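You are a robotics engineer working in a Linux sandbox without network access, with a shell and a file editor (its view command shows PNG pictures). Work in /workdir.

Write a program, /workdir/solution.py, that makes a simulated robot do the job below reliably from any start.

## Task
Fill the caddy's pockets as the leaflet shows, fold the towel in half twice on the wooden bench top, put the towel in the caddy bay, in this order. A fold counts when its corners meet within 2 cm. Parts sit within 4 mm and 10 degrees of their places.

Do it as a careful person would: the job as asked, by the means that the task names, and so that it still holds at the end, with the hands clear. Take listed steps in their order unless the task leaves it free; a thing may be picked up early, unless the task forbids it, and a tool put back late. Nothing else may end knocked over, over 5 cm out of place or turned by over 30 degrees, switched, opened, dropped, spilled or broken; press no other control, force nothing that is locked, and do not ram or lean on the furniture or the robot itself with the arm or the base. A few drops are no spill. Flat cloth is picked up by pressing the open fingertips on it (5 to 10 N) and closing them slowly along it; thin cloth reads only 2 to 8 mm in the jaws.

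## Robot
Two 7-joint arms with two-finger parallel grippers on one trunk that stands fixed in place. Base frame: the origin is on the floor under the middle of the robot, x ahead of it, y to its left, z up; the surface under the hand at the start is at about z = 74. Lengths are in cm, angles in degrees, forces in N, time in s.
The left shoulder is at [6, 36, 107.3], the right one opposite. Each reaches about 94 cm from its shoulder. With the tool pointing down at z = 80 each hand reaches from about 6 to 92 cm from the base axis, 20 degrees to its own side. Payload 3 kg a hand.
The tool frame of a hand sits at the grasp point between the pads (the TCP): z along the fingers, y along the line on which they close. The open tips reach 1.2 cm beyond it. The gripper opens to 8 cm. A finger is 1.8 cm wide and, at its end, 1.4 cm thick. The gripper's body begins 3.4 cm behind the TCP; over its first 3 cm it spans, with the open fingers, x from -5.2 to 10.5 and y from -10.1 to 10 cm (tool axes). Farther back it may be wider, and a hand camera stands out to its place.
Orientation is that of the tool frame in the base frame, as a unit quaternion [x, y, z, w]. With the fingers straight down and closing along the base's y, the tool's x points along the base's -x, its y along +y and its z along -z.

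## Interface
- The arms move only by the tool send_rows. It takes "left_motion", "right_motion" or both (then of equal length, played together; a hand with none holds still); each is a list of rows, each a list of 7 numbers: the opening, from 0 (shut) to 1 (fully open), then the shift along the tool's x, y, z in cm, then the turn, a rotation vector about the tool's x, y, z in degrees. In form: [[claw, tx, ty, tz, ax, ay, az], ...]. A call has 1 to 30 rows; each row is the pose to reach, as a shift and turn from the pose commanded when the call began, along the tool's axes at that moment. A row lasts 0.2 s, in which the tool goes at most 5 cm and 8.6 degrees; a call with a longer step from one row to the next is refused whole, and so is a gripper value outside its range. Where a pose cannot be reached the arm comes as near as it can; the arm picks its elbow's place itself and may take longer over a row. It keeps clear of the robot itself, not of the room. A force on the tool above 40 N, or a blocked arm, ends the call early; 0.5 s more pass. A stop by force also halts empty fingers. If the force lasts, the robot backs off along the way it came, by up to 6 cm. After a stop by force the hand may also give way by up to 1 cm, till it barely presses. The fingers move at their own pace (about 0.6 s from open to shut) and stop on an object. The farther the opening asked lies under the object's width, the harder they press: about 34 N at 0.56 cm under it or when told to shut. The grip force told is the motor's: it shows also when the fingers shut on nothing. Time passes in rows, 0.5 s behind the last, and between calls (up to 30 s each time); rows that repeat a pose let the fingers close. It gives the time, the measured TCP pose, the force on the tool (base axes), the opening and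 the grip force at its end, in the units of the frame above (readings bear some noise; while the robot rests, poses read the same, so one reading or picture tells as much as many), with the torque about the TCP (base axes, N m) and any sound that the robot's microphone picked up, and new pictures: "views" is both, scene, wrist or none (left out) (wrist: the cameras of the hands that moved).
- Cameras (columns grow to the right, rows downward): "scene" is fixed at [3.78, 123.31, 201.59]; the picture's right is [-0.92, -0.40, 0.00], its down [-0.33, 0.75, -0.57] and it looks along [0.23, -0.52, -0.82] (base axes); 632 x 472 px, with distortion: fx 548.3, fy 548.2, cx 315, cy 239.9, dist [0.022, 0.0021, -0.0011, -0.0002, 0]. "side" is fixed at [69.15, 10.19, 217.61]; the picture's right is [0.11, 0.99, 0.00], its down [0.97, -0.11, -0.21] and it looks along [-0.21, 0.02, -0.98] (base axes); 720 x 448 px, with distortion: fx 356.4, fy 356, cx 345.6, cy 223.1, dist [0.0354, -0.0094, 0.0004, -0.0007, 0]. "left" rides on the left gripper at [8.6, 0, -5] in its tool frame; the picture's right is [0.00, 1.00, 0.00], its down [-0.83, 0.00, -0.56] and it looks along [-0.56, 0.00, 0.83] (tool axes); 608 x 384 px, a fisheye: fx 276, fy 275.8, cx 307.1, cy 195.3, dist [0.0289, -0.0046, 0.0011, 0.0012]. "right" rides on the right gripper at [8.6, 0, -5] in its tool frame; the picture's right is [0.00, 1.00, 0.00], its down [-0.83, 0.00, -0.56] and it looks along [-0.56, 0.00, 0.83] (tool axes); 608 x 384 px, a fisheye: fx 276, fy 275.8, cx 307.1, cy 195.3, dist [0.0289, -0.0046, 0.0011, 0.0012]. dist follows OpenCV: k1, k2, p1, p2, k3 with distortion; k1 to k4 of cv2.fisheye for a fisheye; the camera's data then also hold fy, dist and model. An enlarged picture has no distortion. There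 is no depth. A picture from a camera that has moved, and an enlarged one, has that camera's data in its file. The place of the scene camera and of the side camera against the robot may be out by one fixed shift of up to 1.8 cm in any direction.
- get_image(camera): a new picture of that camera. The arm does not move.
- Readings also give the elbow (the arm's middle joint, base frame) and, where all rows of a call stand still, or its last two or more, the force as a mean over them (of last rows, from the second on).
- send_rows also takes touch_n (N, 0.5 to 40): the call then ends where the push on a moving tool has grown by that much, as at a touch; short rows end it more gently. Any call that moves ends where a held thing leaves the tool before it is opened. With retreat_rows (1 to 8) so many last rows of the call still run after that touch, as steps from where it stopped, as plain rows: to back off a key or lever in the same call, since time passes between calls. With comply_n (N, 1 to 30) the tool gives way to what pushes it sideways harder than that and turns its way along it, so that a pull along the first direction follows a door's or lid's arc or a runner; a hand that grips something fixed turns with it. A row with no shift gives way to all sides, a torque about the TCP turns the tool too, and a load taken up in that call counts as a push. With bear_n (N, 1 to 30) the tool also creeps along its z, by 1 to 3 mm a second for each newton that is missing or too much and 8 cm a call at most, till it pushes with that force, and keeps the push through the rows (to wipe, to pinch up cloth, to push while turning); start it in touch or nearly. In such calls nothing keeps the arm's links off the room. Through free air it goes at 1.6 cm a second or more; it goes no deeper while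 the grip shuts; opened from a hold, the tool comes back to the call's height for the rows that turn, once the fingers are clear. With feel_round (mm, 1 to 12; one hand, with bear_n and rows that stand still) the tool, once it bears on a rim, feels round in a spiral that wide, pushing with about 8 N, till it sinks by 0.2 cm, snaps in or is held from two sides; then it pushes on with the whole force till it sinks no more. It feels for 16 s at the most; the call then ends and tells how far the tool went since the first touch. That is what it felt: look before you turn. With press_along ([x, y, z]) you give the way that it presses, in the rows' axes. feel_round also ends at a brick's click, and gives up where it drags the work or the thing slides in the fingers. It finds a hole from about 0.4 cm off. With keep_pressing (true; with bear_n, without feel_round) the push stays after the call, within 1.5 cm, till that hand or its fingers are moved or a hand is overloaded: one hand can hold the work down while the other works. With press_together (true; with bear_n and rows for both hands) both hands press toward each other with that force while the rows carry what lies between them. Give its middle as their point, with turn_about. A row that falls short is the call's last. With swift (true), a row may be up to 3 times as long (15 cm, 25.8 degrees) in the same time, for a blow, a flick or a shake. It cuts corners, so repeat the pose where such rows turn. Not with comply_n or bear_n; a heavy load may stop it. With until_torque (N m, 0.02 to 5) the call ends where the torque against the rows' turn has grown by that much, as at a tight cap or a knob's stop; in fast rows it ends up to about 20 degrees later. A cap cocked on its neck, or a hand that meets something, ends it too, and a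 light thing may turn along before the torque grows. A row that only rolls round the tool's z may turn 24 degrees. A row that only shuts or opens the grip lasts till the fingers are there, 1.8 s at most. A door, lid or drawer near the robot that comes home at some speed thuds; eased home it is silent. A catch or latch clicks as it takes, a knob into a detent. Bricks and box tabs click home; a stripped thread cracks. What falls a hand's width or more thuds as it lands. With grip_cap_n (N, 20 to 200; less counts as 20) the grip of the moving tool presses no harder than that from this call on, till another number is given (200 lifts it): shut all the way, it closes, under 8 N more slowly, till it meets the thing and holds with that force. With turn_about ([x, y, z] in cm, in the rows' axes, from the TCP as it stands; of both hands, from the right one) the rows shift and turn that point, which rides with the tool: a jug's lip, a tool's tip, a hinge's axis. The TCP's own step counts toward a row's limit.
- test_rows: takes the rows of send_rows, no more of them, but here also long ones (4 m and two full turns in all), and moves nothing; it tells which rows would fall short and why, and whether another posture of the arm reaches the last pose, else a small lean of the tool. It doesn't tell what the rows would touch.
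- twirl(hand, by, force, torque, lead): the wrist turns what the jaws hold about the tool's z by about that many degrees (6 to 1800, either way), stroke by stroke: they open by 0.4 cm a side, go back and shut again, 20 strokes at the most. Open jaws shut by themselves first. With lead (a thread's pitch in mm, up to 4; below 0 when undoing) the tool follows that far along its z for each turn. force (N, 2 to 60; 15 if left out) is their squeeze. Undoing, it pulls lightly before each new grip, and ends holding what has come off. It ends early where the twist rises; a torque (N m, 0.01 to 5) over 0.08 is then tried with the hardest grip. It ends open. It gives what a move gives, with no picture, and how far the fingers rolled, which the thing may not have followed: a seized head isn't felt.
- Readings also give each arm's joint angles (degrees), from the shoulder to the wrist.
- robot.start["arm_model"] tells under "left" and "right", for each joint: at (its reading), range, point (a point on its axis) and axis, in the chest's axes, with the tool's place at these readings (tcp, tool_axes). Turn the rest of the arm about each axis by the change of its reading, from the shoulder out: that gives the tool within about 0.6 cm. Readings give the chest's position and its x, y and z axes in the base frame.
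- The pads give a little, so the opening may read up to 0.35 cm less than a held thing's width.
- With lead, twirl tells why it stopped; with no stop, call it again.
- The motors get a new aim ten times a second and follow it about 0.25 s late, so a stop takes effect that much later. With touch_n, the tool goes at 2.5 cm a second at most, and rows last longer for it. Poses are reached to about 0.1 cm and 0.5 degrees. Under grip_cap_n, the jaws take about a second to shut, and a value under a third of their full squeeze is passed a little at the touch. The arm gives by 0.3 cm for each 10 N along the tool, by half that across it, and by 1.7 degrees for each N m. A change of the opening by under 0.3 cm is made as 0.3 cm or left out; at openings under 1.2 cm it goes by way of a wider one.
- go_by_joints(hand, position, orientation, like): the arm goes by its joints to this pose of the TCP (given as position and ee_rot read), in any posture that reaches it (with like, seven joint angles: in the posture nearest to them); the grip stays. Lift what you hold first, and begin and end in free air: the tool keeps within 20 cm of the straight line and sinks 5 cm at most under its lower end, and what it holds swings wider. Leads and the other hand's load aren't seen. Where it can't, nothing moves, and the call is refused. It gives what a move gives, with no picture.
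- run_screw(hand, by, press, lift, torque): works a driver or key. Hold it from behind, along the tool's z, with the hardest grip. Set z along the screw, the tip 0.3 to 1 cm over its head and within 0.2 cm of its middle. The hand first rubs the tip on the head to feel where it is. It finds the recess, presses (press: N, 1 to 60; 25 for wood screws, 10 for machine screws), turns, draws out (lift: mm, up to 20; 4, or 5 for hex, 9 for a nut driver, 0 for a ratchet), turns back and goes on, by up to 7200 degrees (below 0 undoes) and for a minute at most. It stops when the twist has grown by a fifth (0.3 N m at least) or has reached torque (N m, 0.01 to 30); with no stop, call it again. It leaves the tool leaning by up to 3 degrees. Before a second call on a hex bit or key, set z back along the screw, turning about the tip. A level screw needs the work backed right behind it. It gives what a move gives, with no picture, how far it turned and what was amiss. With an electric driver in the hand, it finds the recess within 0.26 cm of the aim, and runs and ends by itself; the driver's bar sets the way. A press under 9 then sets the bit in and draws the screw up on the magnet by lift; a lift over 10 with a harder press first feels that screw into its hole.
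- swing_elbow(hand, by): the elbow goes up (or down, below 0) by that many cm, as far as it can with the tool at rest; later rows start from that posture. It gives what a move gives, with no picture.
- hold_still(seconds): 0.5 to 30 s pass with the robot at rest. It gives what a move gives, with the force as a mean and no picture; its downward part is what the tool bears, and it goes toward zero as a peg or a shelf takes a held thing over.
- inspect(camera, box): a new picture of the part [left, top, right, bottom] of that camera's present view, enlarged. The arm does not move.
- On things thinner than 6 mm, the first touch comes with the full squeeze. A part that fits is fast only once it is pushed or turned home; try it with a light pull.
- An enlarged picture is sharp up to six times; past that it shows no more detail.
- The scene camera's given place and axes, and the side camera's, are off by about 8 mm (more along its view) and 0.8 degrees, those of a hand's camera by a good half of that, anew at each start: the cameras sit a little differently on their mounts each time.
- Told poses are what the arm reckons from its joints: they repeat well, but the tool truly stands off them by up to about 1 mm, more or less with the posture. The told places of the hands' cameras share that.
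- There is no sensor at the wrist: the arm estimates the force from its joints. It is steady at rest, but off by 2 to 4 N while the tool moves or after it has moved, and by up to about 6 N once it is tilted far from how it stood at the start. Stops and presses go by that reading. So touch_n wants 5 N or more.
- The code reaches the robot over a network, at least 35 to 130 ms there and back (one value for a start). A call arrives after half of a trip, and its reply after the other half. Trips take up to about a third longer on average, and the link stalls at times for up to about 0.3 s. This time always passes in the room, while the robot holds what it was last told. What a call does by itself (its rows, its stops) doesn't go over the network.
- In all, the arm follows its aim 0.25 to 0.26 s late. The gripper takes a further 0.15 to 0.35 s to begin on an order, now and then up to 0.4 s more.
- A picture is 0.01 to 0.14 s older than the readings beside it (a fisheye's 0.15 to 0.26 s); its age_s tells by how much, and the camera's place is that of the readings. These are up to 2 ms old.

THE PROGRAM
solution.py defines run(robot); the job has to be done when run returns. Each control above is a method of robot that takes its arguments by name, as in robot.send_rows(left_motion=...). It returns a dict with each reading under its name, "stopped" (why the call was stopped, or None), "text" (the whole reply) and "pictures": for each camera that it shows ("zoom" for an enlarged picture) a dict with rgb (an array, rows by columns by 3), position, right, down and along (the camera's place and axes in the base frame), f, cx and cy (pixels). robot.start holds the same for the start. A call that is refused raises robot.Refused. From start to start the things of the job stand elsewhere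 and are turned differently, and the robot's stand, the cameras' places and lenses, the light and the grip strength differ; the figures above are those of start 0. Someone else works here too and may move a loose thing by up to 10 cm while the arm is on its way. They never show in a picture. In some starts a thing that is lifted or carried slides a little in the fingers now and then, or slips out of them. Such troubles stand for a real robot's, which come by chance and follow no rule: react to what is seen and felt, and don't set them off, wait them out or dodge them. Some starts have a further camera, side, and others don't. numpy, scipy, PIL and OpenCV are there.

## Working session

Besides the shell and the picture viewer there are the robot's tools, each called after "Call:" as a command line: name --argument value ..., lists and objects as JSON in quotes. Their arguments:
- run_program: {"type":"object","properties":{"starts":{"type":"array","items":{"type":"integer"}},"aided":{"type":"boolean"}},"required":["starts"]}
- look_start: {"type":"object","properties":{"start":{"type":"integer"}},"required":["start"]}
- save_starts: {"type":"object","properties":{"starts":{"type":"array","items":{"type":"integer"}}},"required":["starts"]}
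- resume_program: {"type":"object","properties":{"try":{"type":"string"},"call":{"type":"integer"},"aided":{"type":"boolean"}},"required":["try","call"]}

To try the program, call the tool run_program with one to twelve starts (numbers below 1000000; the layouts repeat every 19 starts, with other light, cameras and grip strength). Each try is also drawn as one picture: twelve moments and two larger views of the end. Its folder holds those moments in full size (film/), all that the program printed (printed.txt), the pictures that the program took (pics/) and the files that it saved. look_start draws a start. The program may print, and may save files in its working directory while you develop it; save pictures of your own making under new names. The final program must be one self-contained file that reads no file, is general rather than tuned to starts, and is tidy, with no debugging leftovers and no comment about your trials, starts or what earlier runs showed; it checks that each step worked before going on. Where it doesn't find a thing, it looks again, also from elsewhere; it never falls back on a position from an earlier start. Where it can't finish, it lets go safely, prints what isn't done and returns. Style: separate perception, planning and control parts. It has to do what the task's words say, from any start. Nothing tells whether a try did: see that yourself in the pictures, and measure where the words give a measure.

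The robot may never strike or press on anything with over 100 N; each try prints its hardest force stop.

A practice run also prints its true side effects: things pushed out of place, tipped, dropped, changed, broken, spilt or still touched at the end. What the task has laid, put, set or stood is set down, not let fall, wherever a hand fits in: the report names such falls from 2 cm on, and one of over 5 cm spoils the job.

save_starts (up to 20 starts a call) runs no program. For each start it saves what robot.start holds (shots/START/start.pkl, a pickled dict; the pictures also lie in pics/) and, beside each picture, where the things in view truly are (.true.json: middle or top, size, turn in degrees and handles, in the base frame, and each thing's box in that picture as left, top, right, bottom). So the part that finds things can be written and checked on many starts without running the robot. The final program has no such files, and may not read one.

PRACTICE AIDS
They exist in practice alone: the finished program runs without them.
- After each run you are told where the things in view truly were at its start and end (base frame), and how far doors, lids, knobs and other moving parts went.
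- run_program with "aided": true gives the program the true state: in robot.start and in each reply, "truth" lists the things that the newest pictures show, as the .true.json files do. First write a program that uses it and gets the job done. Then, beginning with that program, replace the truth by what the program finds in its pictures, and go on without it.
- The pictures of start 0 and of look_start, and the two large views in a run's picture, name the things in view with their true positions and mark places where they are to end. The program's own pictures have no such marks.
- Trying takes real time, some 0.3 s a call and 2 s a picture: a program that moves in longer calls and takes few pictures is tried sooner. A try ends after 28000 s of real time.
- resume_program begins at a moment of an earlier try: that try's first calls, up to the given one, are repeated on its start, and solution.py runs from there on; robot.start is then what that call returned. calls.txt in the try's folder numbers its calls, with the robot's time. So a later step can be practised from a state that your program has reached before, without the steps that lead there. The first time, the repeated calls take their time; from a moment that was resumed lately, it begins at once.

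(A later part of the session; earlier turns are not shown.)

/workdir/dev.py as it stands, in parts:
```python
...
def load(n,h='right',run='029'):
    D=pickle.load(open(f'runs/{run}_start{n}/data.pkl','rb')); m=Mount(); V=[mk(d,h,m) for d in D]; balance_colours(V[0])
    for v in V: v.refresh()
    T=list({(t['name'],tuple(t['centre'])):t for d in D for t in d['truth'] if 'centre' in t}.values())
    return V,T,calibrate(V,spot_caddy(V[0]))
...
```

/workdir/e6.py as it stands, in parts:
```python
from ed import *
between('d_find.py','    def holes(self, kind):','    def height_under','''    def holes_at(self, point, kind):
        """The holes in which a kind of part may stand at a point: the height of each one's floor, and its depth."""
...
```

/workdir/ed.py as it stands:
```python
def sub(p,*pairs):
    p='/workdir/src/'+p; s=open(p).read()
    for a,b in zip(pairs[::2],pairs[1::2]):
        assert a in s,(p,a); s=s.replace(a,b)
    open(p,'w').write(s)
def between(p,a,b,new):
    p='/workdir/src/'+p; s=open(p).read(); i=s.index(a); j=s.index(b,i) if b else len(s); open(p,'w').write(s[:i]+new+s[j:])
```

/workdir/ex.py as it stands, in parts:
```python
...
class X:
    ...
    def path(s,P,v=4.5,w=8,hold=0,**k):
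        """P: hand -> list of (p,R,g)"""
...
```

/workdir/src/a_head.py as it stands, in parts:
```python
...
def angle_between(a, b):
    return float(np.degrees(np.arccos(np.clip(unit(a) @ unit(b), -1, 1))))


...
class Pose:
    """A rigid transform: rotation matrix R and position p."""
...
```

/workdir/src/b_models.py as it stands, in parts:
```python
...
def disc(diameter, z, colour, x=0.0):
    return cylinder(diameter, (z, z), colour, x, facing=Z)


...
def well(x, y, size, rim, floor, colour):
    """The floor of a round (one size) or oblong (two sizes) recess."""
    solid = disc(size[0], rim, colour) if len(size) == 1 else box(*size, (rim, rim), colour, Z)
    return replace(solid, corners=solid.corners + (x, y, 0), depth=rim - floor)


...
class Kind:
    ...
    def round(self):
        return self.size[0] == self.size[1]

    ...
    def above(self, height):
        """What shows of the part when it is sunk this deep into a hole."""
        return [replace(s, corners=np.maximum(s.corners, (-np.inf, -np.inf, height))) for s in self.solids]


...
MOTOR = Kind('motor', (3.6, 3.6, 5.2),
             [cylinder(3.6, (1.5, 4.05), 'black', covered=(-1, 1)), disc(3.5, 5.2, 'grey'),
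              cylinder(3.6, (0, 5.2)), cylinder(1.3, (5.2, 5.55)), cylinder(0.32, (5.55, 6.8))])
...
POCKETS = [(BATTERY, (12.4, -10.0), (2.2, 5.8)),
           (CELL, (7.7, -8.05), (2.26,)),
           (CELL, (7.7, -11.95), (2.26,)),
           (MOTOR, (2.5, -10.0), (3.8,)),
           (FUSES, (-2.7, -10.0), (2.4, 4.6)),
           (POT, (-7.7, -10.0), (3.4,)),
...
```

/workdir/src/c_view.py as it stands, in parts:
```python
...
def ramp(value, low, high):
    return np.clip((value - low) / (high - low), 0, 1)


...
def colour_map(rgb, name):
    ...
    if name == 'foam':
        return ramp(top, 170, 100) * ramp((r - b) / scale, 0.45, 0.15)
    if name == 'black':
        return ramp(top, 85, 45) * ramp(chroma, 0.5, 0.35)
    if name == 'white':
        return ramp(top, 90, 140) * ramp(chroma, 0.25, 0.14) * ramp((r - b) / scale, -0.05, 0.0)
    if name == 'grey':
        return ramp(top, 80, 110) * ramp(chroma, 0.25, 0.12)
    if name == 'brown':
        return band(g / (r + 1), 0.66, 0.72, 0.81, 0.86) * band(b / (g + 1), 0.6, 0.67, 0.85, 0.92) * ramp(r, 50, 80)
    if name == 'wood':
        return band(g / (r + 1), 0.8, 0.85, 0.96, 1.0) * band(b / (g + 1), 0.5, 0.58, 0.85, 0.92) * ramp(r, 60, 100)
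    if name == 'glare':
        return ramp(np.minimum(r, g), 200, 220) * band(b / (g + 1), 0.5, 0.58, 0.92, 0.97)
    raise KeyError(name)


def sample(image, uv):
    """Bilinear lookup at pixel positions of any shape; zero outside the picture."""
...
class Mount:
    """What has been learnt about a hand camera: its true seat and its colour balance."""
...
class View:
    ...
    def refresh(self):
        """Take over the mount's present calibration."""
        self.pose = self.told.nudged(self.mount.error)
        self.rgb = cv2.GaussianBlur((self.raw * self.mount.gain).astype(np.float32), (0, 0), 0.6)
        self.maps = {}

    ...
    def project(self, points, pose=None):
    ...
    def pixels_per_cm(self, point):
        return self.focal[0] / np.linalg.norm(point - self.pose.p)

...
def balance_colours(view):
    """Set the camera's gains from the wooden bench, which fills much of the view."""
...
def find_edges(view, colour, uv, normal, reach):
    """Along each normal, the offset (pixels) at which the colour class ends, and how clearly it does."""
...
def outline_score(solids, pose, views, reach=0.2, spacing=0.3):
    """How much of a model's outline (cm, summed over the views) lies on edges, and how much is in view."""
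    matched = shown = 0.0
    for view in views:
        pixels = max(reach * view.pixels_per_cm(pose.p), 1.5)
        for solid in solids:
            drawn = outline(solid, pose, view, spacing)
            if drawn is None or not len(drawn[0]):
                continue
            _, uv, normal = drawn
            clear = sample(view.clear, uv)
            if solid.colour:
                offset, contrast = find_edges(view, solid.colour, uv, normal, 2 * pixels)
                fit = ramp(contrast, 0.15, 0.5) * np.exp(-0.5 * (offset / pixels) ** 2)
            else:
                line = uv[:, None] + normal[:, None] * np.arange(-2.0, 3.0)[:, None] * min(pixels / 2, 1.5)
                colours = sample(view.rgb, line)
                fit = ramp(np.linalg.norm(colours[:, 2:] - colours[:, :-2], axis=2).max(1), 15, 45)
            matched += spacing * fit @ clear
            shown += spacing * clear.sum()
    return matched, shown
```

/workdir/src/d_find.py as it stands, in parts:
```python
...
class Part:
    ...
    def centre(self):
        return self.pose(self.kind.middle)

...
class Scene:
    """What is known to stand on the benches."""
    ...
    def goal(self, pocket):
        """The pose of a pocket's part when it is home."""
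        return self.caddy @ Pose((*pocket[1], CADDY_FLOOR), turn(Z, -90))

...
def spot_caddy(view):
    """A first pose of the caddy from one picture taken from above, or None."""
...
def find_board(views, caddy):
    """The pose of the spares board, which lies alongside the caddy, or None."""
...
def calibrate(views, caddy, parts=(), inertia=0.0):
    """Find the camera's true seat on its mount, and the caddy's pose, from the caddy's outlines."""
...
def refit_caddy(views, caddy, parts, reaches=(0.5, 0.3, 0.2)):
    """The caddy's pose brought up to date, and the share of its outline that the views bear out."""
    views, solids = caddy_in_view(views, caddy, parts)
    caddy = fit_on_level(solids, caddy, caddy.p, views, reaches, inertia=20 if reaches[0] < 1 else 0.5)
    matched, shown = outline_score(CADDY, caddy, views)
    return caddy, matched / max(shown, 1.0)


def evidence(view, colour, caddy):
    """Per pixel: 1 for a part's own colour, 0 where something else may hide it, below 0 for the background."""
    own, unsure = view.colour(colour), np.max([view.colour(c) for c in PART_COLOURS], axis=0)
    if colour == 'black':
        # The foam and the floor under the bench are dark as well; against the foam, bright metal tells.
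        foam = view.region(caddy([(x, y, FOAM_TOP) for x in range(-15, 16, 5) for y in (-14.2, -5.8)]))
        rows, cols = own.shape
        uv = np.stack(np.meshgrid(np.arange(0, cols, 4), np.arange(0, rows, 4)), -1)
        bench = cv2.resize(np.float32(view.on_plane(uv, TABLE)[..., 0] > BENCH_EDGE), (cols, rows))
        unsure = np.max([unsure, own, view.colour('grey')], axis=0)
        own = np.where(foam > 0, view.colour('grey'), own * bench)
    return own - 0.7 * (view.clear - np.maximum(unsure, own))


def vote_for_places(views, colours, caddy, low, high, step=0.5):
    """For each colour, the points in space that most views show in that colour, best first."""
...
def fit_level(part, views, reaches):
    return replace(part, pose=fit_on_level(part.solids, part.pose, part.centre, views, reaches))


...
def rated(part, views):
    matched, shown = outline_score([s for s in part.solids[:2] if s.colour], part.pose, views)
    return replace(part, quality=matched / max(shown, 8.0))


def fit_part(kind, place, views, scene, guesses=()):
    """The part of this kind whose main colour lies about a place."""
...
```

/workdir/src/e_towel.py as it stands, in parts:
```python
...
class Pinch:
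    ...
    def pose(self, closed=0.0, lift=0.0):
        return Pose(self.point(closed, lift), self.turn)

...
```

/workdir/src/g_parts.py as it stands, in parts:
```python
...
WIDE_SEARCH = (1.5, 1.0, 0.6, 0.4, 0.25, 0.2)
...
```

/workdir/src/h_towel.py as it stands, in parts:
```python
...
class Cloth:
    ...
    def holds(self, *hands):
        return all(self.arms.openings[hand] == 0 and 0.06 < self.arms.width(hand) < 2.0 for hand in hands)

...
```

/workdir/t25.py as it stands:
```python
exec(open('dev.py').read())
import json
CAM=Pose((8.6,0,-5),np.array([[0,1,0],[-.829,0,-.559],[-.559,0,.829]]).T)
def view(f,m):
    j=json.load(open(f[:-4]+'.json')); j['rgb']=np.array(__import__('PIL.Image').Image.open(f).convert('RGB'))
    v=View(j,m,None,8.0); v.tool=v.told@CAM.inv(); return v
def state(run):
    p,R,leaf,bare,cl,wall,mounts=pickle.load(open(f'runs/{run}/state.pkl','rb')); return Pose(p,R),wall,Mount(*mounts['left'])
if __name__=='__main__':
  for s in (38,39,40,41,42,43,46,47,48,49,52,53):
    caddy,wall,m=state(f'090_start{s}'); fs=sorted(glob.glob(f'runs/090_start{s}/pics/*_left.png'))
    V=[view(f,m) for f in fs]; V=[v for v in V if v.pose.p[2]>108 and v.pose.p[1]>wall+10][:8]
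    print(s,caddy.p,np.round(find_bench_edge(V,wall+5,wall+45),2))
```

```bash
cd /workdir && cat > t50.py <<'EOF'
exec(open('t25.py').read().split("if __name__")[0])
import re
def rstate(run):
    p,R,leaf,bare,cl,wall,mounts=pickle.load(open(f'runs/{run}/state.pkl','rb')); return Pose(p,R),Mount(*mounts['right'])
def views(run):
    caddy,m=rstate(run); fs=sorted(glob.glob(f'runs/{run}/pics/*_right.png'),key=lambda f:int(os.path.basename(f).split('_')[0]))[1:]
    return caddy,[(int(os.path.basename(f).split('_')[0]),f) for f in fs],m
def crop(v,c,r=4.5,n=130):
    uv=v.project(c); k=v.pixels_per_cm(c)*r
    M=np.float32([[2*k/n,0,uv[0]-k],[0,2*k/n,uv[1]-k]])
    return cv2.warpAffine(np.clip(v.raw*v.mount.gain,0,255).astype(np.uint8),M,(n,n),flags=cv2.INTER_CUBIC|cv2.WARP_INVERSE_MAP)
EOF
for s in 1075 1081 1073 1092 1065 1066; do echo == $s; grep -n -E "motor" runs/103_start$s/log.txt | head -12 | cut -c1-140; done; sed -n 1,60p runs/103_start1081/calls.txt | cut -c1-100 | head -30
```

```text
== 1075
5:    motor [ 49.64 -22.84  75.8 ] T90 y-5 q0.58  
74:[472] examined motor [ 49.6  -22.81  75.8 ] T90 q0.64 <[ 49.82 -20.22  75.8 ] yaw -5.0 z [-0.09 -1.    0.  ]> moved [ 0.06 43.39] | err [
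75:[482] plan motor ASIDE grip 0.09 take 1.49 leave 2.23 <[0.  0.  4.3] yaw 180.0 z [-0.91  0.   -0.41]> w 3.6 open 5.4 
81:[550] examined motor [ 46.12 -29.47  76.6 ] T0 q0.47 <[ 46.12 -29.47  74.  ] yaw -34.3 z [-0. -0.  1.]> moved [0.13 5.73] | err [0.02 0.0
82:[558] plan motor HOME grip 0.07 take 0.39 leave 0.31 <[0.  0.  4.1] yaw 180.0 z [ 0.  0. -1.]> w 3.6 open 5.4 
93:[603] placed motor [-0.1   0.07  0.  ] q0.14 | err [-0.1  -0.13  0.  ] T0.0/0 y-121.2
94:[603] FAILED motor
114:    motor [ 63.45 -58.25  76.6 ] T0 y-22 q0.42  
116:[765] plan motor HOME grip 0.07 take 0.45 leave 0.32 <[0.  0.  4.1] yaw 180.0 z [ 0.  0. -1.]> w 3.6 open 5.4 
119:[771] FAILED motor
140:    motor [ 62.81 -51.37  77.29] T10 y-15 q0.43  
142:[964] examined motor [ 63.01 -51.04  76.6 ] T0 q0.23 <[ 63.01 -51.04  74.  ] yaw 26.8 z [-0.  0.  1.]> moved [ 0.76 43.07] | err [ 10.01
== 1081
5:    motor [ 52.32 -22.95  75.78] T90 y-3 q0.59  
18:    motor [ 52.36 -22.98  75.79] T90 y-2 q0.58  
60:    motor [ 52.38 -22.98  75.79] T90 y-3 q0.59  
78:[486] plan motor ASIDE grip 0.82 take 2.27 leave 2.66 <[0.62 0.   4.83] yaw 180.0 z [-0.96  0.   -0.28]> w 3.6 open 4.2 
84:[553] examined motor [ 58.38 -31.52  76.6 ] T0 q0.39 <[ 58.38 -31.52  74.  ] yaw 14.0 z [-0.  0.  1.]> moved [0.81 5.95] | err [-0.02 -0.
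93:    motor [ 62.08 -50.29  78.2 ] T180 y127 q0.61 
115:    motor [ 62.34 -50.34  78.2 ] T180 y129 q0.67  
146:    motor [ 63.15 -51.55  76.6 ] T0 y-71 q0.44  
176:[1124] plan motor HOME grip 0.07 take 0.45 leave 0.24 <[0.  0.  4.1] yaw 180.0 z [ 0.  0. -1.]> w 3.6 open 5.4 
180:[1150] FAILED motor
186:    motor [ 63.62 -51.68  76.6 ] T0 y-151 q0.47  
189:[1226] plan motor HOME grip 0.07 take 0.40 leave 0.27 <[0.  0.  4.1] yaw 180.0 z [ 0.  0. -1.]> w 3.6 open 5.4 
== 1073
5:    motor [47.78 -3.22 77.7 ] T0 y174 q0.55  
80:[620] plan motor HOME grip 0.07 take 0.40 leave 0.31 <[0.  0.  4.1] yaw 180.0 z [ 0.  0. -1.]> w 3.6 open 5.4 
92:[659] FEEL motor depth 1.84 went [-0.12 -0.03 -1.8 ] ['stopped in row 3 (right hand): it sank and bears again, or is held from two sides;
94:[665] placed motor [-0.11 -0.03  0.  ] q0.47 | err [ 0.11 -0.26 -0.  ] T0.0/0 y-4.8
115:    motor [53.33  9.08 77.2 ] T0 y-86 q0.42 home 
147:    motor [53.21  9.19 77.2 ] T0 y-85 q0.51 home 
== 1092
5:    motor [47.62 -3.2  77.7 ] T0 y70 q0.70  
28:    motor [47.67 -3.16 77.7 ] T0 y72 q0.73  
86:[643] plan motor HOME grip 0.07 take 0.40 leave 0.31 <[0.  0.  4.1] yaw 180.0 z [ 0.  0. -1.]> w 3.6 open 5.4 
98:[683] FEEL motor depth 1.85 went [-0.13 -0.04 -1.77] ['stopped in row 3 (right hand): it sank and bears again, or is held from two sides;
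100:[688] placed motor [-0.15 -0.01  0.  ] q0.43 | err [ 0.04 -0.05  0.  ] T0.0/0 y-4.2
140:    motor [52.97  9.1  77.2 ] T0 y-89 q0.49 home 
== 1065
5:    motor [ 47.49 -10.35  77.7 ] T0 y117 q0.62  
49:[362] plan motor HOME grip 0.07 take 0.41 leave 0.31 <[0.  0.  4.1] yaw 180.0 z [ 0.  0. -1.]> w 3.6 open 5.4 
60:[404] placed motor [-0.05  0.01  0.  ] q0.49 | err [-0.16 -0.25 -0.  ] T0.0/0 y3.1
74:    motor [52.97 -0.78 77.2 ] T0 y-90 q0.50 home 
118:    motor [52.98 -0.81 77.2 ] T0 y-83 q0.52 home 
151:    motor [52.98 -0.8  77.2 ] T0 y-77 q0.49 home 
== 1066
5:    motor [ 47.59 -13.36  77.7 ] T0 y-11 q0.45  
47:[328] plan motor HOME grip 0.07 take 0.39 leave 0.31 <[0.  0.  4.1] yaw 180.0 z [ 0.  0. -1.]> w 3.6 open 5.4 
59:[371] FEEL motor depth 1.84 went [-0.07 -0.06 -1.8 ] ['stopped in row 3 (right hand): it sank and bears again, or is held from two sides;
61:[376] placed motor [-0.07 -0.04  0.  ] q0.50 | err [-0.1  -0.34 -0.  ] T0.0/0 y39.6
110:    motor [53.18 -1.07 77.2 ] T0 y-77 q0.47 home 
120:    motor [53.18 -1.04 77.2 ] T0 y-110 q0.41 home 
141:    motor [52.94 -1.07 77.2 ] T0 y-126 q0.42 home 
1 2.0 s send_rows
2 3.0 s send_rows
3 3.1 s get_image
4 7.0 s send_rows
5 7.1 s get_image
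6 11.0 s send_rows
7 11.1 s get_image
8 14.3 s send_rows
9 14.4 s get_image
10 17.1 s send_rows
11 17.2 s get_image
12 35.7 s test_rows
13 35.8 s test_rows
14 41.2 s send_rows
15 41.3 s get_image
16 42.3 s send_rows
17 45.7 s send_rows
18 47.4 s send_rows
19 49.3 s send_rows
20 51.8 s send_rows
21 51.9 s get_image
22 56.2 s send_rows
23 56.3 s get_image
24 60.4 s send_rows
25 60.5 s get_image
26 64.1 s send_rows
27 64.2 s get_image
28 67.1 s send_rows
29 67.3 s get_image
30 76.8 s send_rows
```

```bash
cd /workdir && cat > t51.py <<'EOF'
exec(open('t50.py').read())
rows=[]
def row(run,c,idx):
    caddy,F,m=views(run); V=[view(F[i][1],m) for i in idx]
    ims=[crop(v,np.array(c,float)) for v in V]
    for im,i in zip(ims,idx): cv2.putText(im,f'{run[-4:]}.{i}',(2,10),0,.35,(255,0,255),1)
    return ims
L=[]
L+=row('103_start1071',(36.4,-9.1,77.7),range(5))+row('103_start1071',(63,-58,76.6),range(5))
L+=row('103_start1066',(47.6,-13.3,77.7),range(5))+row('103_start1066',(53.1,-1,77.2),range(-5,0))
L+=row('103_start1075',(49.6,-22.8,75.8),range(5))+row('103_start1075',(53.1,-1,77.2),range(-5,0))
L+=row('103_start1081',(52.3,-23,75.8),range(5))+row('103_start1081',(62.5,-51,77),range(5))
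L+=row('103_start1073',(47.7,-3.2,77.7),range(5))+row('103_start1073',(53.2,9.1,77.2),range(-5,0))
for run,c in (('103_start1081',(58.4,-31.5,76.6)),('103_start1075',(46.1,-29.5,76.6)),('103_start1075',(53,-1,77.2))):
    caddy,F,m=views(run); V=[view(f,m) for _,f in F]; c=np.array(c)
    idx=[i for i,v in enumerate(V) if np.linalg.norm(v.pose.p-c)<23 and angle_between(v.pose.R[:,2],c-v.pose.p)<25][:10]
    r=row(run,c,idx); L+=r+[r[0]*0]*(10-len(r))
im=np.vstack([np.hstack(L[i:i+10]) for i in range(0,len(L),10)]); cv2.imwrite('v/m.png',im[...,::-1])
EOF
python t51.py
```

```text
(no output)
```

View /workdir/v/m.png

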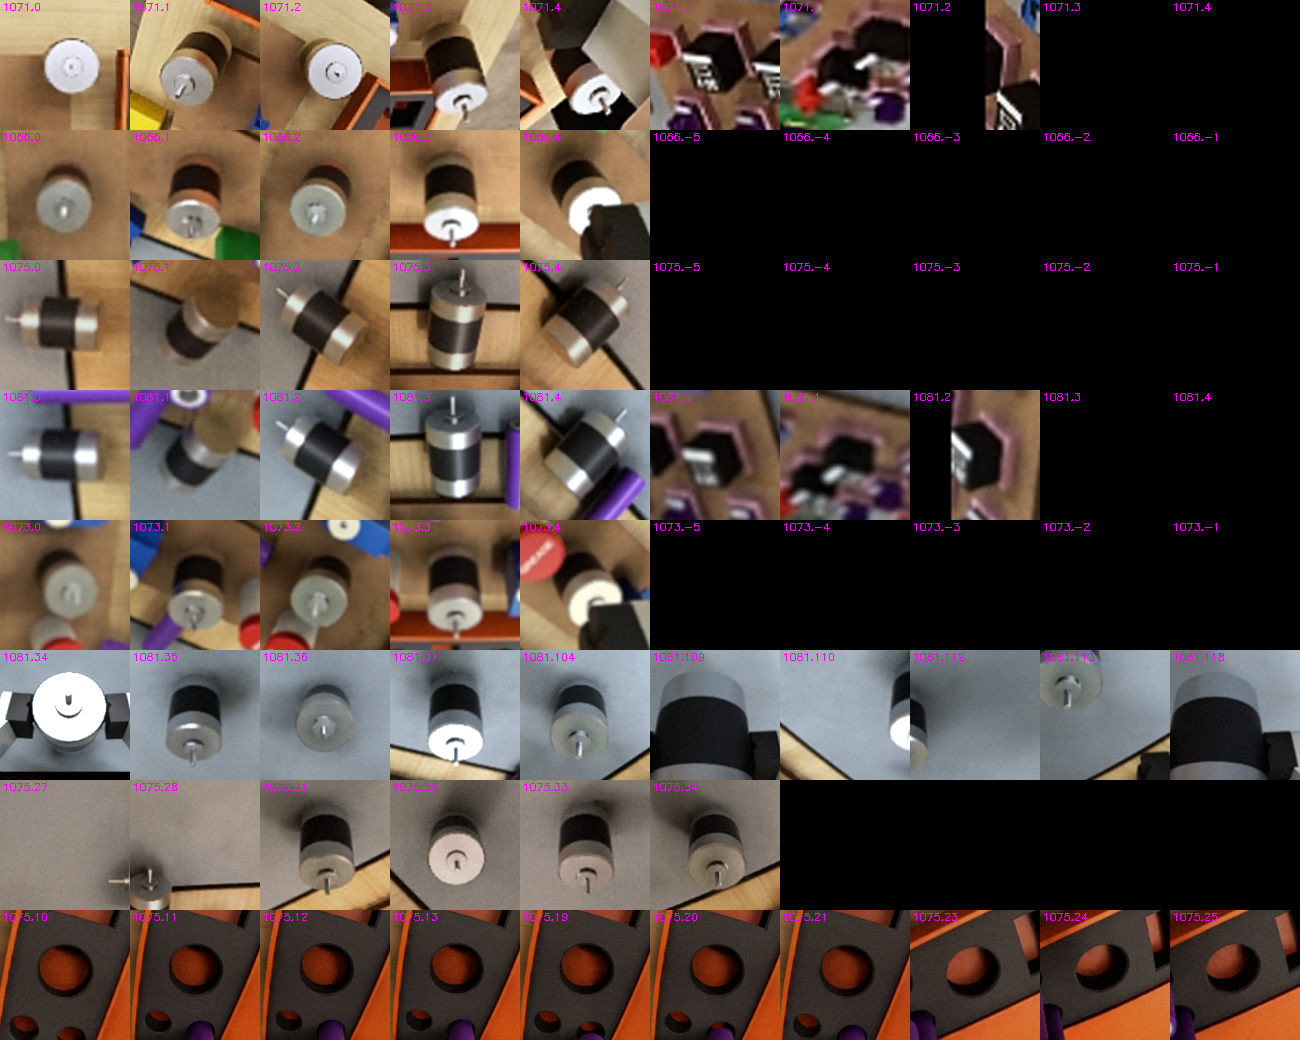

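```bash
cd /workdir && cat >> t50.py <<'EOF'
def first_survey(run):
    fs=sorted(glob.glob(f'runs/{run}/pics/*_right.png'),key=lambda f:int(os.path.basename(f).split('_')[0]))[1:6]
    m=Mount(); V=[view(f,m) for f in fs]; balance_colours(V[0])
    for v in V: v.refresh()
    caddy=calibrate(V,spot_caddy(V[0])); return V,Scene(caddy,find_board(V,caddy))
def surveys(run):
    """all groups of five survey pictures"""
    caddy,F,m=views(run); V=[view(f,m) for _,f in F]
    return caddy,[V[i:i+5] for i,v in enumerate(V) if np.linalg.norm(v.told.p-V[0].told.p)<1.5 and len(V[i:i+5])==5]
EOF
cat > t52.py <<'EOF'
exec(open('t50.py').read())
V,sc=first_survey('103_start1071'); y=sc.caddy.p[1]
pl=vote_for_places(V,{'black'},sc.caddy,(26,y-52,74.3),(80,y+15,83))['black']
for p in pl+[np.array((36.4,-9.1,77.9))]:
    t=time.time(); q=fit_part(MOTOR,p,V,sc); print(p,q.centre,round(q.tilt),round(q.quality,2),[round(float(sample(evidence(v,'black',sc.caddy),v.project(p[None]))[0]),2) for v in V],round(time.time()-t,1))
EOF
python t52.py; for r in runs/*/; do n=$(ls $r/pics 2>/dev/null | grep -c "_right.png"); if [ $n -gt 25 ] && grep -q "survey <" $r/log.txt 2>/dev/null; then echo -n "$(basename $r) "; fi; done
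```

```text
[ 56.8  -42.67  82.7 ] [ 59.48 -44.7   80.72] 96 0.31 [-0.63, 1.0, 1.0, 0.0, 0.0] 0.7
[ 57.11 -37.66  82.62] [ 57.32 -39.72  82.85] 39 0.18 [0.0, 1.0, -0.19, 0.0, 0.0] 0.8
[36.4 -9.1 77.9] [36.43 -8.93 77.7 ] 0 0.47 [0.0, 0.0, 0.0, -0.35, 0.0] 0.8
032_start0 032_start2 032_start9 033_start1 033_start10 033_start12 033_start17 033_start3 033_start6 101_start76 101_start77 101_start79 101_start80 101_start81 101_start82 101_start84 101_start85 101_start87 101_start89 101_start90 101_start94 103_start1065 103_start1066 103_start1071 103_start1073 103_start1074 103_start1075 103_start1076 103_start1078 103_start1079 103_start1080 103_start1081 103_start1092 
```

```bash
cd /workdir && cat > t53.py <<'EOF'
exec(open('t50.py').read())
L=[]
runs=sorted(glob.glob('runs/101_start*')+glob.glob('runs/103_start*'))
for r in runs:
    run=r[5:]
    if not os.path.exists(r+'/state.pkl'): print('nostate',run); continue
    caddy,S=surveys(run); V=S[-1]; c=caddy((2.5,-10,0.6+5.2))
    a=np.linspace(0,6.28,24); ring=c+1.2*np.c_[np.cos(a),np.sin(a),0*a]
    out=[]
    for v in V:
        rgb=np.median(sample(v.rgb,v.project(ring)),0); out.append(f'{rgb.max():3.0f}/{(rgb.max()-rgb.min())/(rgb.max()+20):.2f}')
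        L.append(crop(v,c-(0,0,1),n=100))
    print(run,len(S),*out)
im=np.vstack([np.hstack((L+[L[0]*0]*15)[i:i+15]) for i in range(0,len(L),15)]); cv2.imwrite('v/m.png',im[...,::-1])
EOF
python t53.py
```

```text
101_start76 2 148/0.04 154/0.09 120/0.07 132/0.15 316/0.10
101_start77 3 127/0.15 155/0.19 134/0.19 122/0.20 231/0.09
101_start79 2 149/0.06 148/0.12 141/0.10 152/0.14 241/0.05
101_start80 3 120/0.06 128/0.07 129/0.07 136/0.15 280/0.08
101_start81 2 124/0.07 146/0.07 121/0.06 124/0.17 238/0.02
101_start82 4 144/0.05 135/0.08 153/0.05 154/0.12 266/0.02
101_start84 2 139/0.07 156/0.12 121/0.11 137/0.16 272/0.11
101_start85 2 162/0.13 149/0.18 159/0.16 151/0.22 255/0.03
101_start87 2 142/0.06 157/0.09 137/0.09 143/0.15 274/0.11
101_start89 2 149/0.07 163/0.09 147/0.08 166/0.14 287/0.05
101_start90 2 141/0.06 147/0.10 147/0.12 174/0.14 250/0.05
101_start94 2 125/0.05 139/0.08 114/0.07 120/0.09 262/0.08
103_start1065 4 131/0.05 135/0.10 136/0.05 139/0.10 287/0.11
103_start1066 4 157/0.06 169/0.10 164/0.08 172/0.19 262/0.04
103_start1071 21  65/0.07  59/0.07  55/0.07 229/0.76  68/0.09
103_start1073 3 147/0.07 160/0.12 144/0.12 154/0.16 242/0.10
103_start1074 2 152/0.07 129/0.12 150/0.09 166/0.14 248/0.01
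103_start1075 27 141/0.21 142/0.26 125/0.22 137/0.27 231/0.06
103_start1076 2 145/0.06 150/0.07 145/0.05 160/0.11 283/0.06
103_start1078 3 123/0.06 152/0.12 136/0.08 156/0.10 290/0.09
103_start1079 3 138/0.09 159/0.13 144/0.11 147/0.16 266/0.02
103_start1080 3 135/0.05 139/0.08 135/0.05 150/0.13 305/0.05
103_start1081 23  67/0.08  60/0.23  30/0.05 261/0.75  57/0.09
103_start1092 3 133/0.08 147/0.09 131/0.09 146/0.17 250/0.07
```

View /workdir/v/m.png

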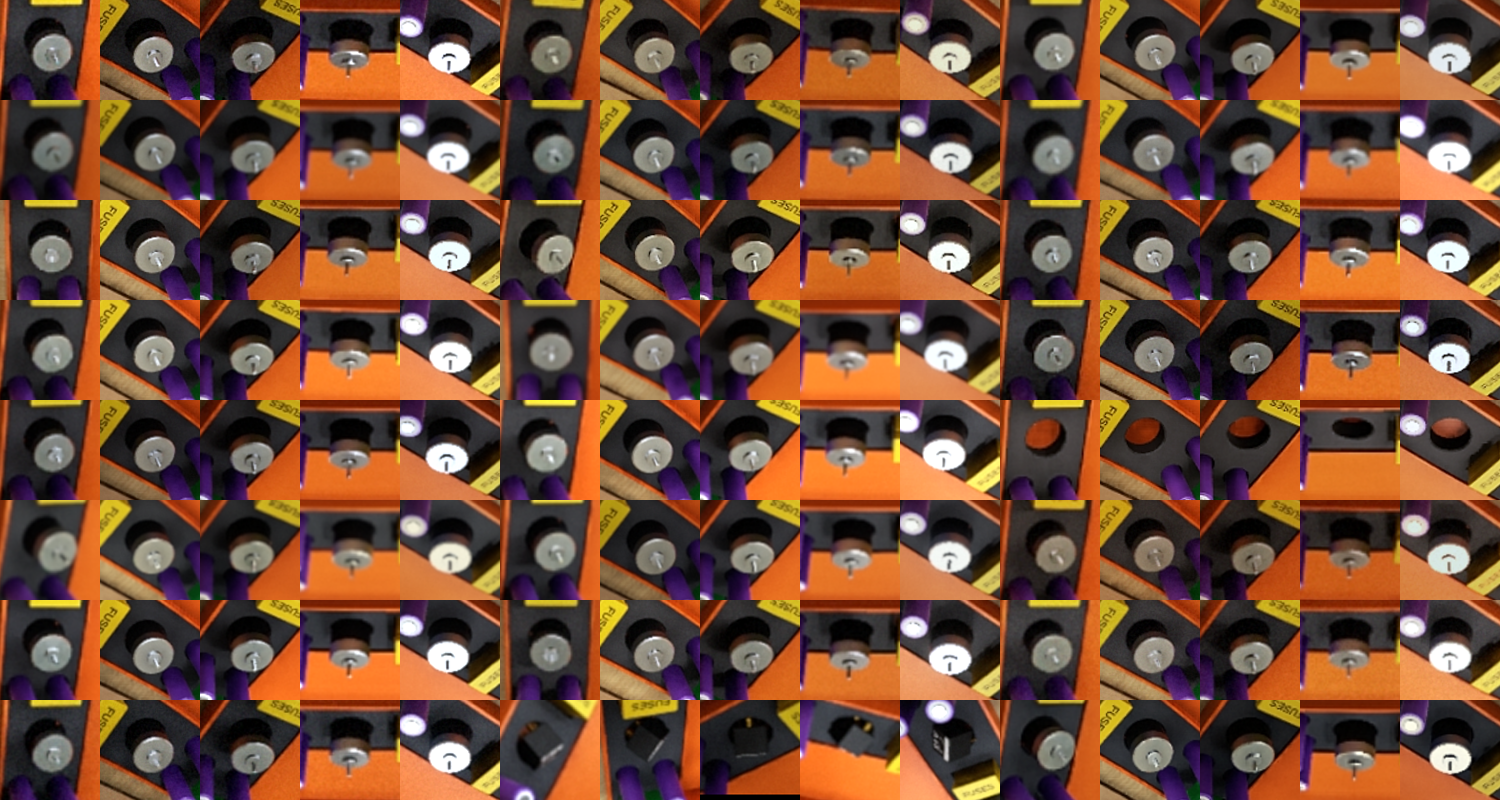

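```bash
cd /workdir && rm -rf old/src_103 && cp -r src old/src_103 && cat > p1.py <<'EOF'
from ed import *
sub('c_view.py',"""    if name == 'brown':""","""    if name == 'metal':
        return ramp(top, 75, 105) * ramp(chroma, 0.34, 0.22)
    if name == 'brown':""")
sub('b_models.py',"disc(3.5, 5.2, 'grey')","disc(3.5, 5.2, 'metal')",
'''        """What shows of the part when it is sunk this deep into a hole."""
        return [replace(s, corners=np.maximum(s.corners, (-np.inf, -np.inf, height))) for s in self.solids]''',
'''        """What shows of the part when it is sunk this deep into a hole. Black doesn't show against the foam."""
        return [replace(s, corners=np.maximum(s.corners, (-np.inf, -np.inf, height)),
                        colour=None if height and s.colour == 'black' else s.colour) for s in self.solids]''')
sub('c_view.py',"""            clear = sample(view.clear, uv)
            if solid.colour:
                offset, contrast = find_edges(view, solid.colour, uv, normal, 2 * pixels)
                fit = ramp(contrast, 0.15, 0.5) * np.exp(-0.5 * (offset / pixels) ** 2)
            else:
                line = uv[:, None] + normal[:, None] * np.arange(-2.0, 3.0)[:, None] * min(pixels / 2, 1.5)
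                colours = sample(view.rgb, line)
                fit = ramp(np.linalg.norm(colours[:, 2:] - colours[:, :-2], axis=2).max(1), 15, 45)
""","""            clear, fit = sample(view.clear, uv), 0.0
            if solid.colour in (None, 'metal'):
                # Any edge will do here: metal may have nearly the colour of what lies behind it.
                line = uv[:, None] + normal[:, None] * np.arange(-2.0, 3.0)[:, None] * min(pixels / 2, 1.5)
                colours = sample(view.rgb, line)
                fit = ramp(np.linalg.norm(colours[:, 2:] - colours[:, :-2], axis=2).max(1), 15, 45)
                fit *= sample(view.colour('metal'), uv - 2 * normal) if solid.colour else 1
            if solid.colour:
                offset, contrast = find_edges(view, solid.colour, uv, normal, 2 * pixels)
                fit = np.maximum(fit, ramp(contrast, 0.15, 0.5) * np.exp(-0.5 * (offset / pixels) ** 2))
""")
sub('d_find.py',"""        # The foam and the floor under the bench are dark as well; against the foam, bright metal tells.
""","""        # The foam and the floor under the bench are dark as well. Small patches of metal tell, too.
""","""        unsure = np.max([unsure, own, view.colour('grey')], axis=0)
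        own = np.where(foam > 0, view.colour('grey'), own * bench)
""","""        unsure = np.max([unsure, own, view.colour('metal')], axis=0)
        metal = cv2.morphologyEx(view.colour('metal'), cv2.MORPH_TOPHAT, np.ones((61, 61)))
        own = np.maximum(own * bench * (1 - foam), 0.6 * metal)
""")
EOF
python p1.py; cat > t54.py <<'EOF'
exec(open('t50.py').read())
import sys
runs=sorted(glob.glob('runs/101_start*')+glob.glob('runs/103_start*'))[int(sys.argv[1])::2]
for r in runs:
    run=r[5:]; V,sc=first_survey(run); y=sc.caddy.p[1]
    pl=vote_for_places(V,{'black'},sc.caddy,(26,y-52,74.3),(80,y+15,83))['black']
    out=[]
    for p in pl:
        q=fit_part(MOTOR,p,V,sc); out.append(f'({q.centre[0]:.0f},{q.centre[1]-y:.0f},{q.centre[2]-74:.0f})T{q.tilt:.0f} q{q.quality:.2f}')
    t=re.search(r'motor (\[.*?\]) T\d+ y\S+ (q\S+)',open(r+'/log.txt').read())
    print(run[4:],t[1],t[2],'|',*out,flush=True)
EOF
python t54.py 0 > v/a0.txt & python t54.py 1 > v/a1.txt; wait; cat v/a0.txt v/a1.txt
```

```text
start76 [ 47.74 -13.2   77.7 ] q0.62 | (48,-22,4)T0 q0.67 (48,-22,4)T0 q0.66 (78,-4,2)T90 q0.22 (72,-2,2)T90 q0.19 (35,-29,5)T77 q0.13 (48,-22,4)T0 q0.66
start79 [48.15 -9.2  77.7 ] q0.61 | (48,-18,4)T0 q0.66 (48,-18,4)T0 q0.66 (75,-5,4)T110 q0.04 (74,-10,11)T97 q0.06 (47,-26,3)T90 q0.12 (79,-7,3)T111 q0.16
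start81 [ 48.85 -11.96  77.7 ] q0.71 | (49,-21,4)T0 q0.75 (49,-21,4)T0 q0.75 (77,-5,2)T90 q0.21 (81,-7,8)T73 q0.09 (78,-2,8)T85 q0.03 (62,-20,7)T180 q0.11
start84 [ 47.7  -23.04  77.7 ] q0.65 | (48,-22,4)T0 q0.70 (48,-22,4)T0 q0.70 (79,-3,2)T90 q0.19 (72,-2,2)T90 q0.18 (30,-30,2)T80 q0.11 (36,-34,-0)T117 q0.17
start87 [ 49.62 -22.8   75.8 ] q0.66 | (50,-32,2)T90 q0.69 (34,-31,-1)T118 q0.18 (77,-4,2)T90 q0.16 (43,-26,4)T0 q0.15 (69,10,3)T0 q0.00 (50,-32,2)T90 q0.69
start90 [ 47.58 -24.06  77.7 ] q0.53 | (48,-23,4)T0 q0.60 (48,-23,4)T0 q0.60 (77,-4,4)T43 q0.01 (42,-23,2)T94 q0.27 (62,-23,6)T64 q0.20 (77,5,2)T90 q0.14
start1065 [ 47.49 -10.35  77.7 ] q0.62 | (47,-19,4)T0 q0.66 (73,-6,3)T0 q0.02 (33,-30,3)T25 q0.16 (80,-0,2)T126 q0.21 (70,13,3)T0 q0.03 (30,-33,4)T43 q0.14
start1071 [ 63.25 -58.26  76.6 ] q0.44 | (77,-4,5)T46 q0.04 (36,-18,4)T0 q0.50 (76,-34,-1)T92 q0.18 (80,1,6)T16 q0.15 (43,-23,4)T0 q0.12 (77,-37,4)T53 q0.03
start1074 [ 47.69 -13.19  77.7 ] q0.63 | (48,-22,4)T0 q0.65 (54,-30,2)T57 q0.20 (48,-22,4)T0 q0.65 (80,-2,1)T94 q0.19 (74,-7,3)T66 q0.15 (79,1,2)T90 q0.08
start1076 [ 42.39 -14.66  77.7 ] q0.51 | (42,-24,4)T0 q0.56 (74,-7,2)T112 q0.13 (78,-6,3)T71 q0.07 (34,-30,2)T90 q0.08 (71,11,3)T0 q0.00 (54,-22,3)T90 q0.20
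start1079 [ 47.66 -13.16  77.7 ] q0.56 | (48,-22,4)T0 q0.59 (48,-22,4)T0 q0.59 (78,-5,7)T61 q0.12 (76,-6,2)T90 q0.18 (42,-25,3)T90 q0.11 (31,-27,6)T74 q0.12
start1081 [ 52.32 -22.95  75.78] q0.59 | (52,-32,2)T90 q0.60 (57,-31,7)T92 q0.14 (33,-29,4)T62 q0.14 (51,-32,4)T112 q0.29 (70,-4,1)T15 q0.15 (80,-4,2)T90 q0.18
start77 [ 47.59 -10.14  77.7 ] q0.60 | (48,-19,4)T0 q0.65 (74,-6,3)T32 q0.09 (71,10,2)T0 q0.00 (48,-19,4)T0 q0.65 (64,6,10)T90 q0.09 (77,-38,6)T66 q0.05
start80 [ 47.7  -13.34  77.7 ] q0.61 | (48,-22,4)T0 q0.67 (73,-1,2)T90 q0.12 (73,-6,2)T110 q0.22 (78,-6,2)T90 q0.19 (43,-22,1)T34 q0.22 (26,-35,3)T119 q0.10
start82 [ 69.05 -21.3   75.8 ] q0.57 | (69,-30,2)T90 q0.57 (72,-4,4)T74 q0.09 (79,-4,2)T90 q0.17 (74,-33,3)T0 q0.10 (77,1,1)T10 q0.13 (60,-22,3)T90 q0.16
start85 [47.6  -3.27 77.7 ] q0.61 | (48,-22,4)T0 q0.65 (48,-22,4)T0 q0.65 (71,10,4)T18 q0.04 (42,-23,3)T15 q0.22 (72,-5,1)T70 q0.23 (67,5,8)T55 q0.12
start89 [ 47.49 -12.98  77.7 ] q0.60 | (47,-22,4)T0 q0.66 (78,-6,2)T90 q0.19 (72,-5,2)T66 q0.21 (34,-29,6)T65 q0.12 (47,-26,6)T38 q0.17 (47,-22,4)T0 q0.66
start94 [ 44.67 -15.35  77.7 ] q0.58 | (45,-24,4)T0 q0.63 (74,-2,2)T90 q0.15 (79,-4,2)T90 q0.10 (77,-4,7)T72 q0.14 (45,-24,4)T0 q0.63 (79,2,2)T90 q0.13
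start1066 [ 47.59 -13.36  77.7 ] q0.45 | (48,-22,4)T0 q0.51 (73,-6,2)T102 q0.20 (76,-6,2)T90 q0.18 (48,-22,4)T0 q0.52 (62,-21,5)T0 q0.18 (35,-31,0)T104 q0.17
start1073 [47.78 -3.22 77.7 ] q0.55 | (48,-22,4)T0 q0.61 (48,-22,4)T0 q0.61 (71,9,3)T0 q0.01 (75,-6,2)T90 q0.20 (74,-4,3)T113 q0.10 (68,5,8)T24 q0.12
start1075 [ 49.64 -22.84  75.8 ] q0.58 | (50,-32,2)T90 q0.63 (50,-32,2)T90 q0.63 (73,-3,5)T71 q0.13 (43,-25,3)T0 q0.24 (46,-30,8)T92 q0.18 (76,-3,8)T62 q0.11
start1078 [ 47.6  -23.87  77.7 ] q0.66 | (48,-23,4)T0 q0.69 (58,-52,7)T96 q0.17 (79,-1,2)T90 q0.19 (77,-5,9)T52 q0.09 (44,-25,4)T81 q0.13 (48,-23,4)T0 q0.68
start1080 [ 47.05 -15.68  77.7 ] q0.65 | (47,-25,4)T0 q0.68 (47,-25,4)T0 q0.68 (78,-4,8)T54 q0.13 (74,-6,2)T54 q0.19 (78,-5,3)T116 q0.18 (43,-23,3)T90 q0.18
start1092 [47.62 -3.2  77.7 ] q0.70 | (48,-22,4)T0 q0.74 (75,-2,2)T32 q0.15 (48,-22,4)T0 q0.74 (70,10,4)T3 q0.00 (58,-51,8)T51 q0.25 (78,-7,2)T90 q0.17
```

```bash
cd /workdir && cat > t55.py <<'EOF'
exec(open('t50.py').read())
import sys
runs=sorted(glob.glob('runs/101_start*')+glob.glob('runs/103_start*'))[int(sys.argv[1])::2]
for r in runs:
    run=r[5:]; caddy,S=surveys(run); sc=Scene(caddy)
    for V in (S[:3]+S[-1:] if len(S)>3 else S):
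        sc.caddy=refit_caddy(V,spot_caddy(V[0]),[],WIDE_SEARCH)[0]
        out=[]
        for pk in POCKETS:
            p=Part(pk[0],sc.goal(pk),2.0); q=rated(fit_level(p,V,(0.5,0.3,0.2)),V)
            out.append(f'{q.quality:.2f}'+('*' if not sc.holds(pk,q) else ' '))
        print(run[9:],*out,flush=True)
EOF
python t55.py 0 > v/a0.txt & python t55.py 1 > v/a1.txt; wait; paste v/a0.txt v/a1.txt
cat > t56.py <<'EOF'
exec(open('t50.py').read())
for run,c in (('103_start1081',(58.4,-31.5,76.6)),('103_start1075',(46.1,-29.5,76.6))):
    caddy,F,m=views(run); V=[view(f,m) for _,f in F]; c=np.array(c); sc=Scene(caddy)
    idx=[i for i,v in enumerate(V) if 19<np.linalg.norm(v.pose.p-c)<23 and angle_between(v.pose.R[:,2],c-v.pose.p)<8][:3]
    q=fit_part(MOTOR,c,[V[i] for i in idx],sc); print(run,idx,q.centre,q.tilt,q.quality)
    if run[-2:]=='81':
      for S in surveys(run)[1][3:8]:
        sc.caddy=refit_caddy(S,spot_caddy(S[0]),[],WIDE_SEARCH)[0];y=sc.caddy.p[1]
        pl=vote_for_places(S,{'black'},sc.caddy,(26,y-52,74.3),(80,y+15,83))['black']
        print([f'({q.centre[0]:.0f},{q.centre[1]-y:.0f},{q.centre[2]-74:.0f})T{q.tilt:.0f} q{q.quality:.2f}' for q in [fit_part(MOTOR,p,S,sc) for p in pl]])
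EOF
python t56.py
```

```text
76 0.00  0.00  0.00  0.00  0.00  0.01  0.00 	77 0.00  0.00  0.00  0.00  0.00  0.02* 0.00 
76 0.70  0.57  0.63  0.98  0.65  0.47  0.40 	77 0.00  0.00  0.00  0.00  0.00  0.02* 0.00 
79 0.00  0.00  0.00  0.00  0.00  0.02* 0.00 	77 0.68  0.52  0.61  0.97  0.59  0.42  0.57 
79 0.65  0.52  0.57  0.94  0.60  0.46  0.55 	80 0.00  0.00  0.00  0.00  0.00  0.02* 0.00 
81 0.00  0.00  0.00  0.00  0.00  0.02* 0.00 	80 0.62  0.50  0.60  0.94  0.64  0.00  0.00 
81 0.66  0.55  0.59  0.94  0.69  0.47  0.62 	80 0.59  0.49  0.55  0.91  0.69  0.48  0.47 
84 0.00  0.00  0.00  0.00  0.00  0.01* 0.00 	82 0.00  0.00  0.02  0.00  0.00  0.02* 0.00 
84 0.64  0.58  0.62  0.94  0.73  0.48  0.59 	82 0.72  0.58  0.62  0.00  0.00  0.02* 0.00 
87 0.00  0.00  0.00  0.01  0.00  0.03* 0.00 	82 0.66  0.55  0.57  0.00  0.00  0.02* 0.00 
87 0.70  0.51  0.60  0.98  0.69  0.47  0.51 	82 0.71  0.51  0.60  0.96  0.75  0.47  0.58 
90 0.00  0.00  0.00  0.00  0.00  0.01* 0.00 	85 0.00  0.00  0.03* 0.00  0.00  0.02* 0.00 
90 0.55  0.51  0.55  0.89  0.60  0.45  0.56 	85 0.62  0.51  0.59  0.91  0.69  0.42  0.64 
1065 0.00  0.00  0.00  0.00  0.00  0.02* 0.00 	89 0.00  0.00  0.00  0.01  0.00  0.02* 0.00 
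1065 0.70  0.56  0.64  0.98  0.00  0.02* 0.00 	89 0.68  0.55  0.62  1.00  0.69  0.45  0.60 
1065 0.70  0.55  0.64  0.99  0.72  0.01* 0.00 	94 0.00  0.00  0.00  0.00  0.00  0.03* 0.00 
1065 0.66  0.52  0.60  0.97  0.65  0.49  0.35 	94 0.65  0.59  0.62  0.99  0.62  0.47  0.44 
1071 0.01  0.00  0.00  0.01  0.00  0.03* 0.00 	1066 0.00  0.00  0.00  0.03  0.00  0.03* 0.01 
1071 0.65  0.57  0.68  0.00  0.00  0.03* 0.00 	1066 0.50  0.48  0.52  0.76  0.50  0.36  0.50 
1071 0.74  0.60  0.73  0.00  0.00  0.01  0.00 	1066 0.54  0.46  0.49  0.78  0.65  0.45  0.54 
1071 0.69  0.56  0.62  0.00  0.61  0.46  0.52 	1066 0.47  0.39  0.43  0.74  0.59  0.39  0.49 
1074 0.00  0.00  0.00  0.01  0.00  0.03* 0.00 	1073 0.00  0.00  0.01  0.00  0.00  0.02* 0.00 
1074 0.61  0.52  0.59  0.88  0.50  0.42  0.45 	1073 0.53  0.55  0.58  0.90  0.58  0.01* 0.00 
1076 0.00  0.00  0.00  0.00  0.00  0.03* 0.00 	1073 0.61  0.54  0.57  0.96  0.63  0.43  0.52 
1076 0.68  0.54  0.61  0.99  0.62  0.48  0.36 	1075 0.00  0.00  0.00  0.00  0.00  0.02* 0.00 
1079 0.00  0.00  0.00  0.00  0.00  0.03* 0.00 	1075 0.65  0.48  0.54  0.90  0.00  0.01* 0.00 
1079 0.69  0.55  0.62  0.99  0.69  0.01* 0.00 	1075 0.70  0.53  0.60  0.91  0.00  0.02* 0.00 
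1079 0.69  0.54  0.60  0.99  0.65  0.51  0.57 	1075 0.69  0.53  0.61  0.93  0.44  0.42  0.53 
1081 0.00  0.00  0.00  0.00  0.00  0.01  0.00 	1078 0.00  0.00  0.00  0.00  0.00  0.02* 0.00 
1081 0.04* 0.00  0.00  0.00  0.00  0.02* 0.00 	1078 0.67  0.55  0.61  1.00  0.62  0.01* 0.00 
1081 0.33  0.00  0.00  0.00  0.00  0.02* 0.00 	1078 0.67  0.54  0.61  0.99  0.61  0.43  0.55 
1081 0.70  0.53  0.66  0.05  0.68  0.49  0.41 	1080 0.00  0.00  0.00  0.00  0.00  0.01* 0.00 
	1080 0.68  0.50  0.62  0.99  0.71  0.01* 0.00 
	1080 0.66  0.56  0.63  0.97  0.72  0.51  0.62 
	1092 0.00  0.00  0.03* 0.00  0.00  0.02* 0.00 
	1092 0.00  0.00  0.00  0.00  0.00  0.02* 0.00 
	1092 0.54  0.54  0.59  0.97  0.66  0.41  0.50 
103_start1081 [35, 36, 37] [ 58.38 -31.51  76.6 ] 0.00011459347208369784 0.6285498161579913
['(58,-37,2)T2 q0.57', '(59,-33,4)T125 q0.13', '(62,-56,4)T18 q0.50', '(64,-19,2)T90 q0.14', '(34,-27,-1)T127 q0.15', '(79,-0,2)T90 q0.16']
['(58,-37,3)T0 q0.57', '(44,-29,3)T38 q0.19', '(60,-33,2)T74 q0.08', '(60,-53,6)T49 q0.39', '(43,-28,10)T130 q0.13', '(63,-19,2)T90 q0.13']
['(58,-37,3)T0 q0.54', '(36,-30,3)T0 q0.13', '(36,-28,2)T31 q0.14', '(33,-25,2)T58 q0.10', '(57,-33,3)T98 q0.13', '(60,-54,6)T88 q0.35']
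['(59,-37,3)T0 q0.57', '(33,-27,2)T90 q0.09', '(46,-30,2)T90 q0.09', '(57,-34,4)T76 q0.13', '(59,-37,3)T0 q0.57', '(79,-0,2)T90 q0.17']
['(59,-37,3)T0 q0.58', '(46,-30,2)T90 q0.09', '(34,-27,-1)T127 q0.17', '(56,-33,4)T78 q0.15', '(59,-37,3)T179 q0.60', '(71,-0,3)T59 q0.17']
103_start1075 [31, 32, 33] [ 46.13 -29.48  76.6 ] 0.00011459665254114654 0.6609055337427159
```

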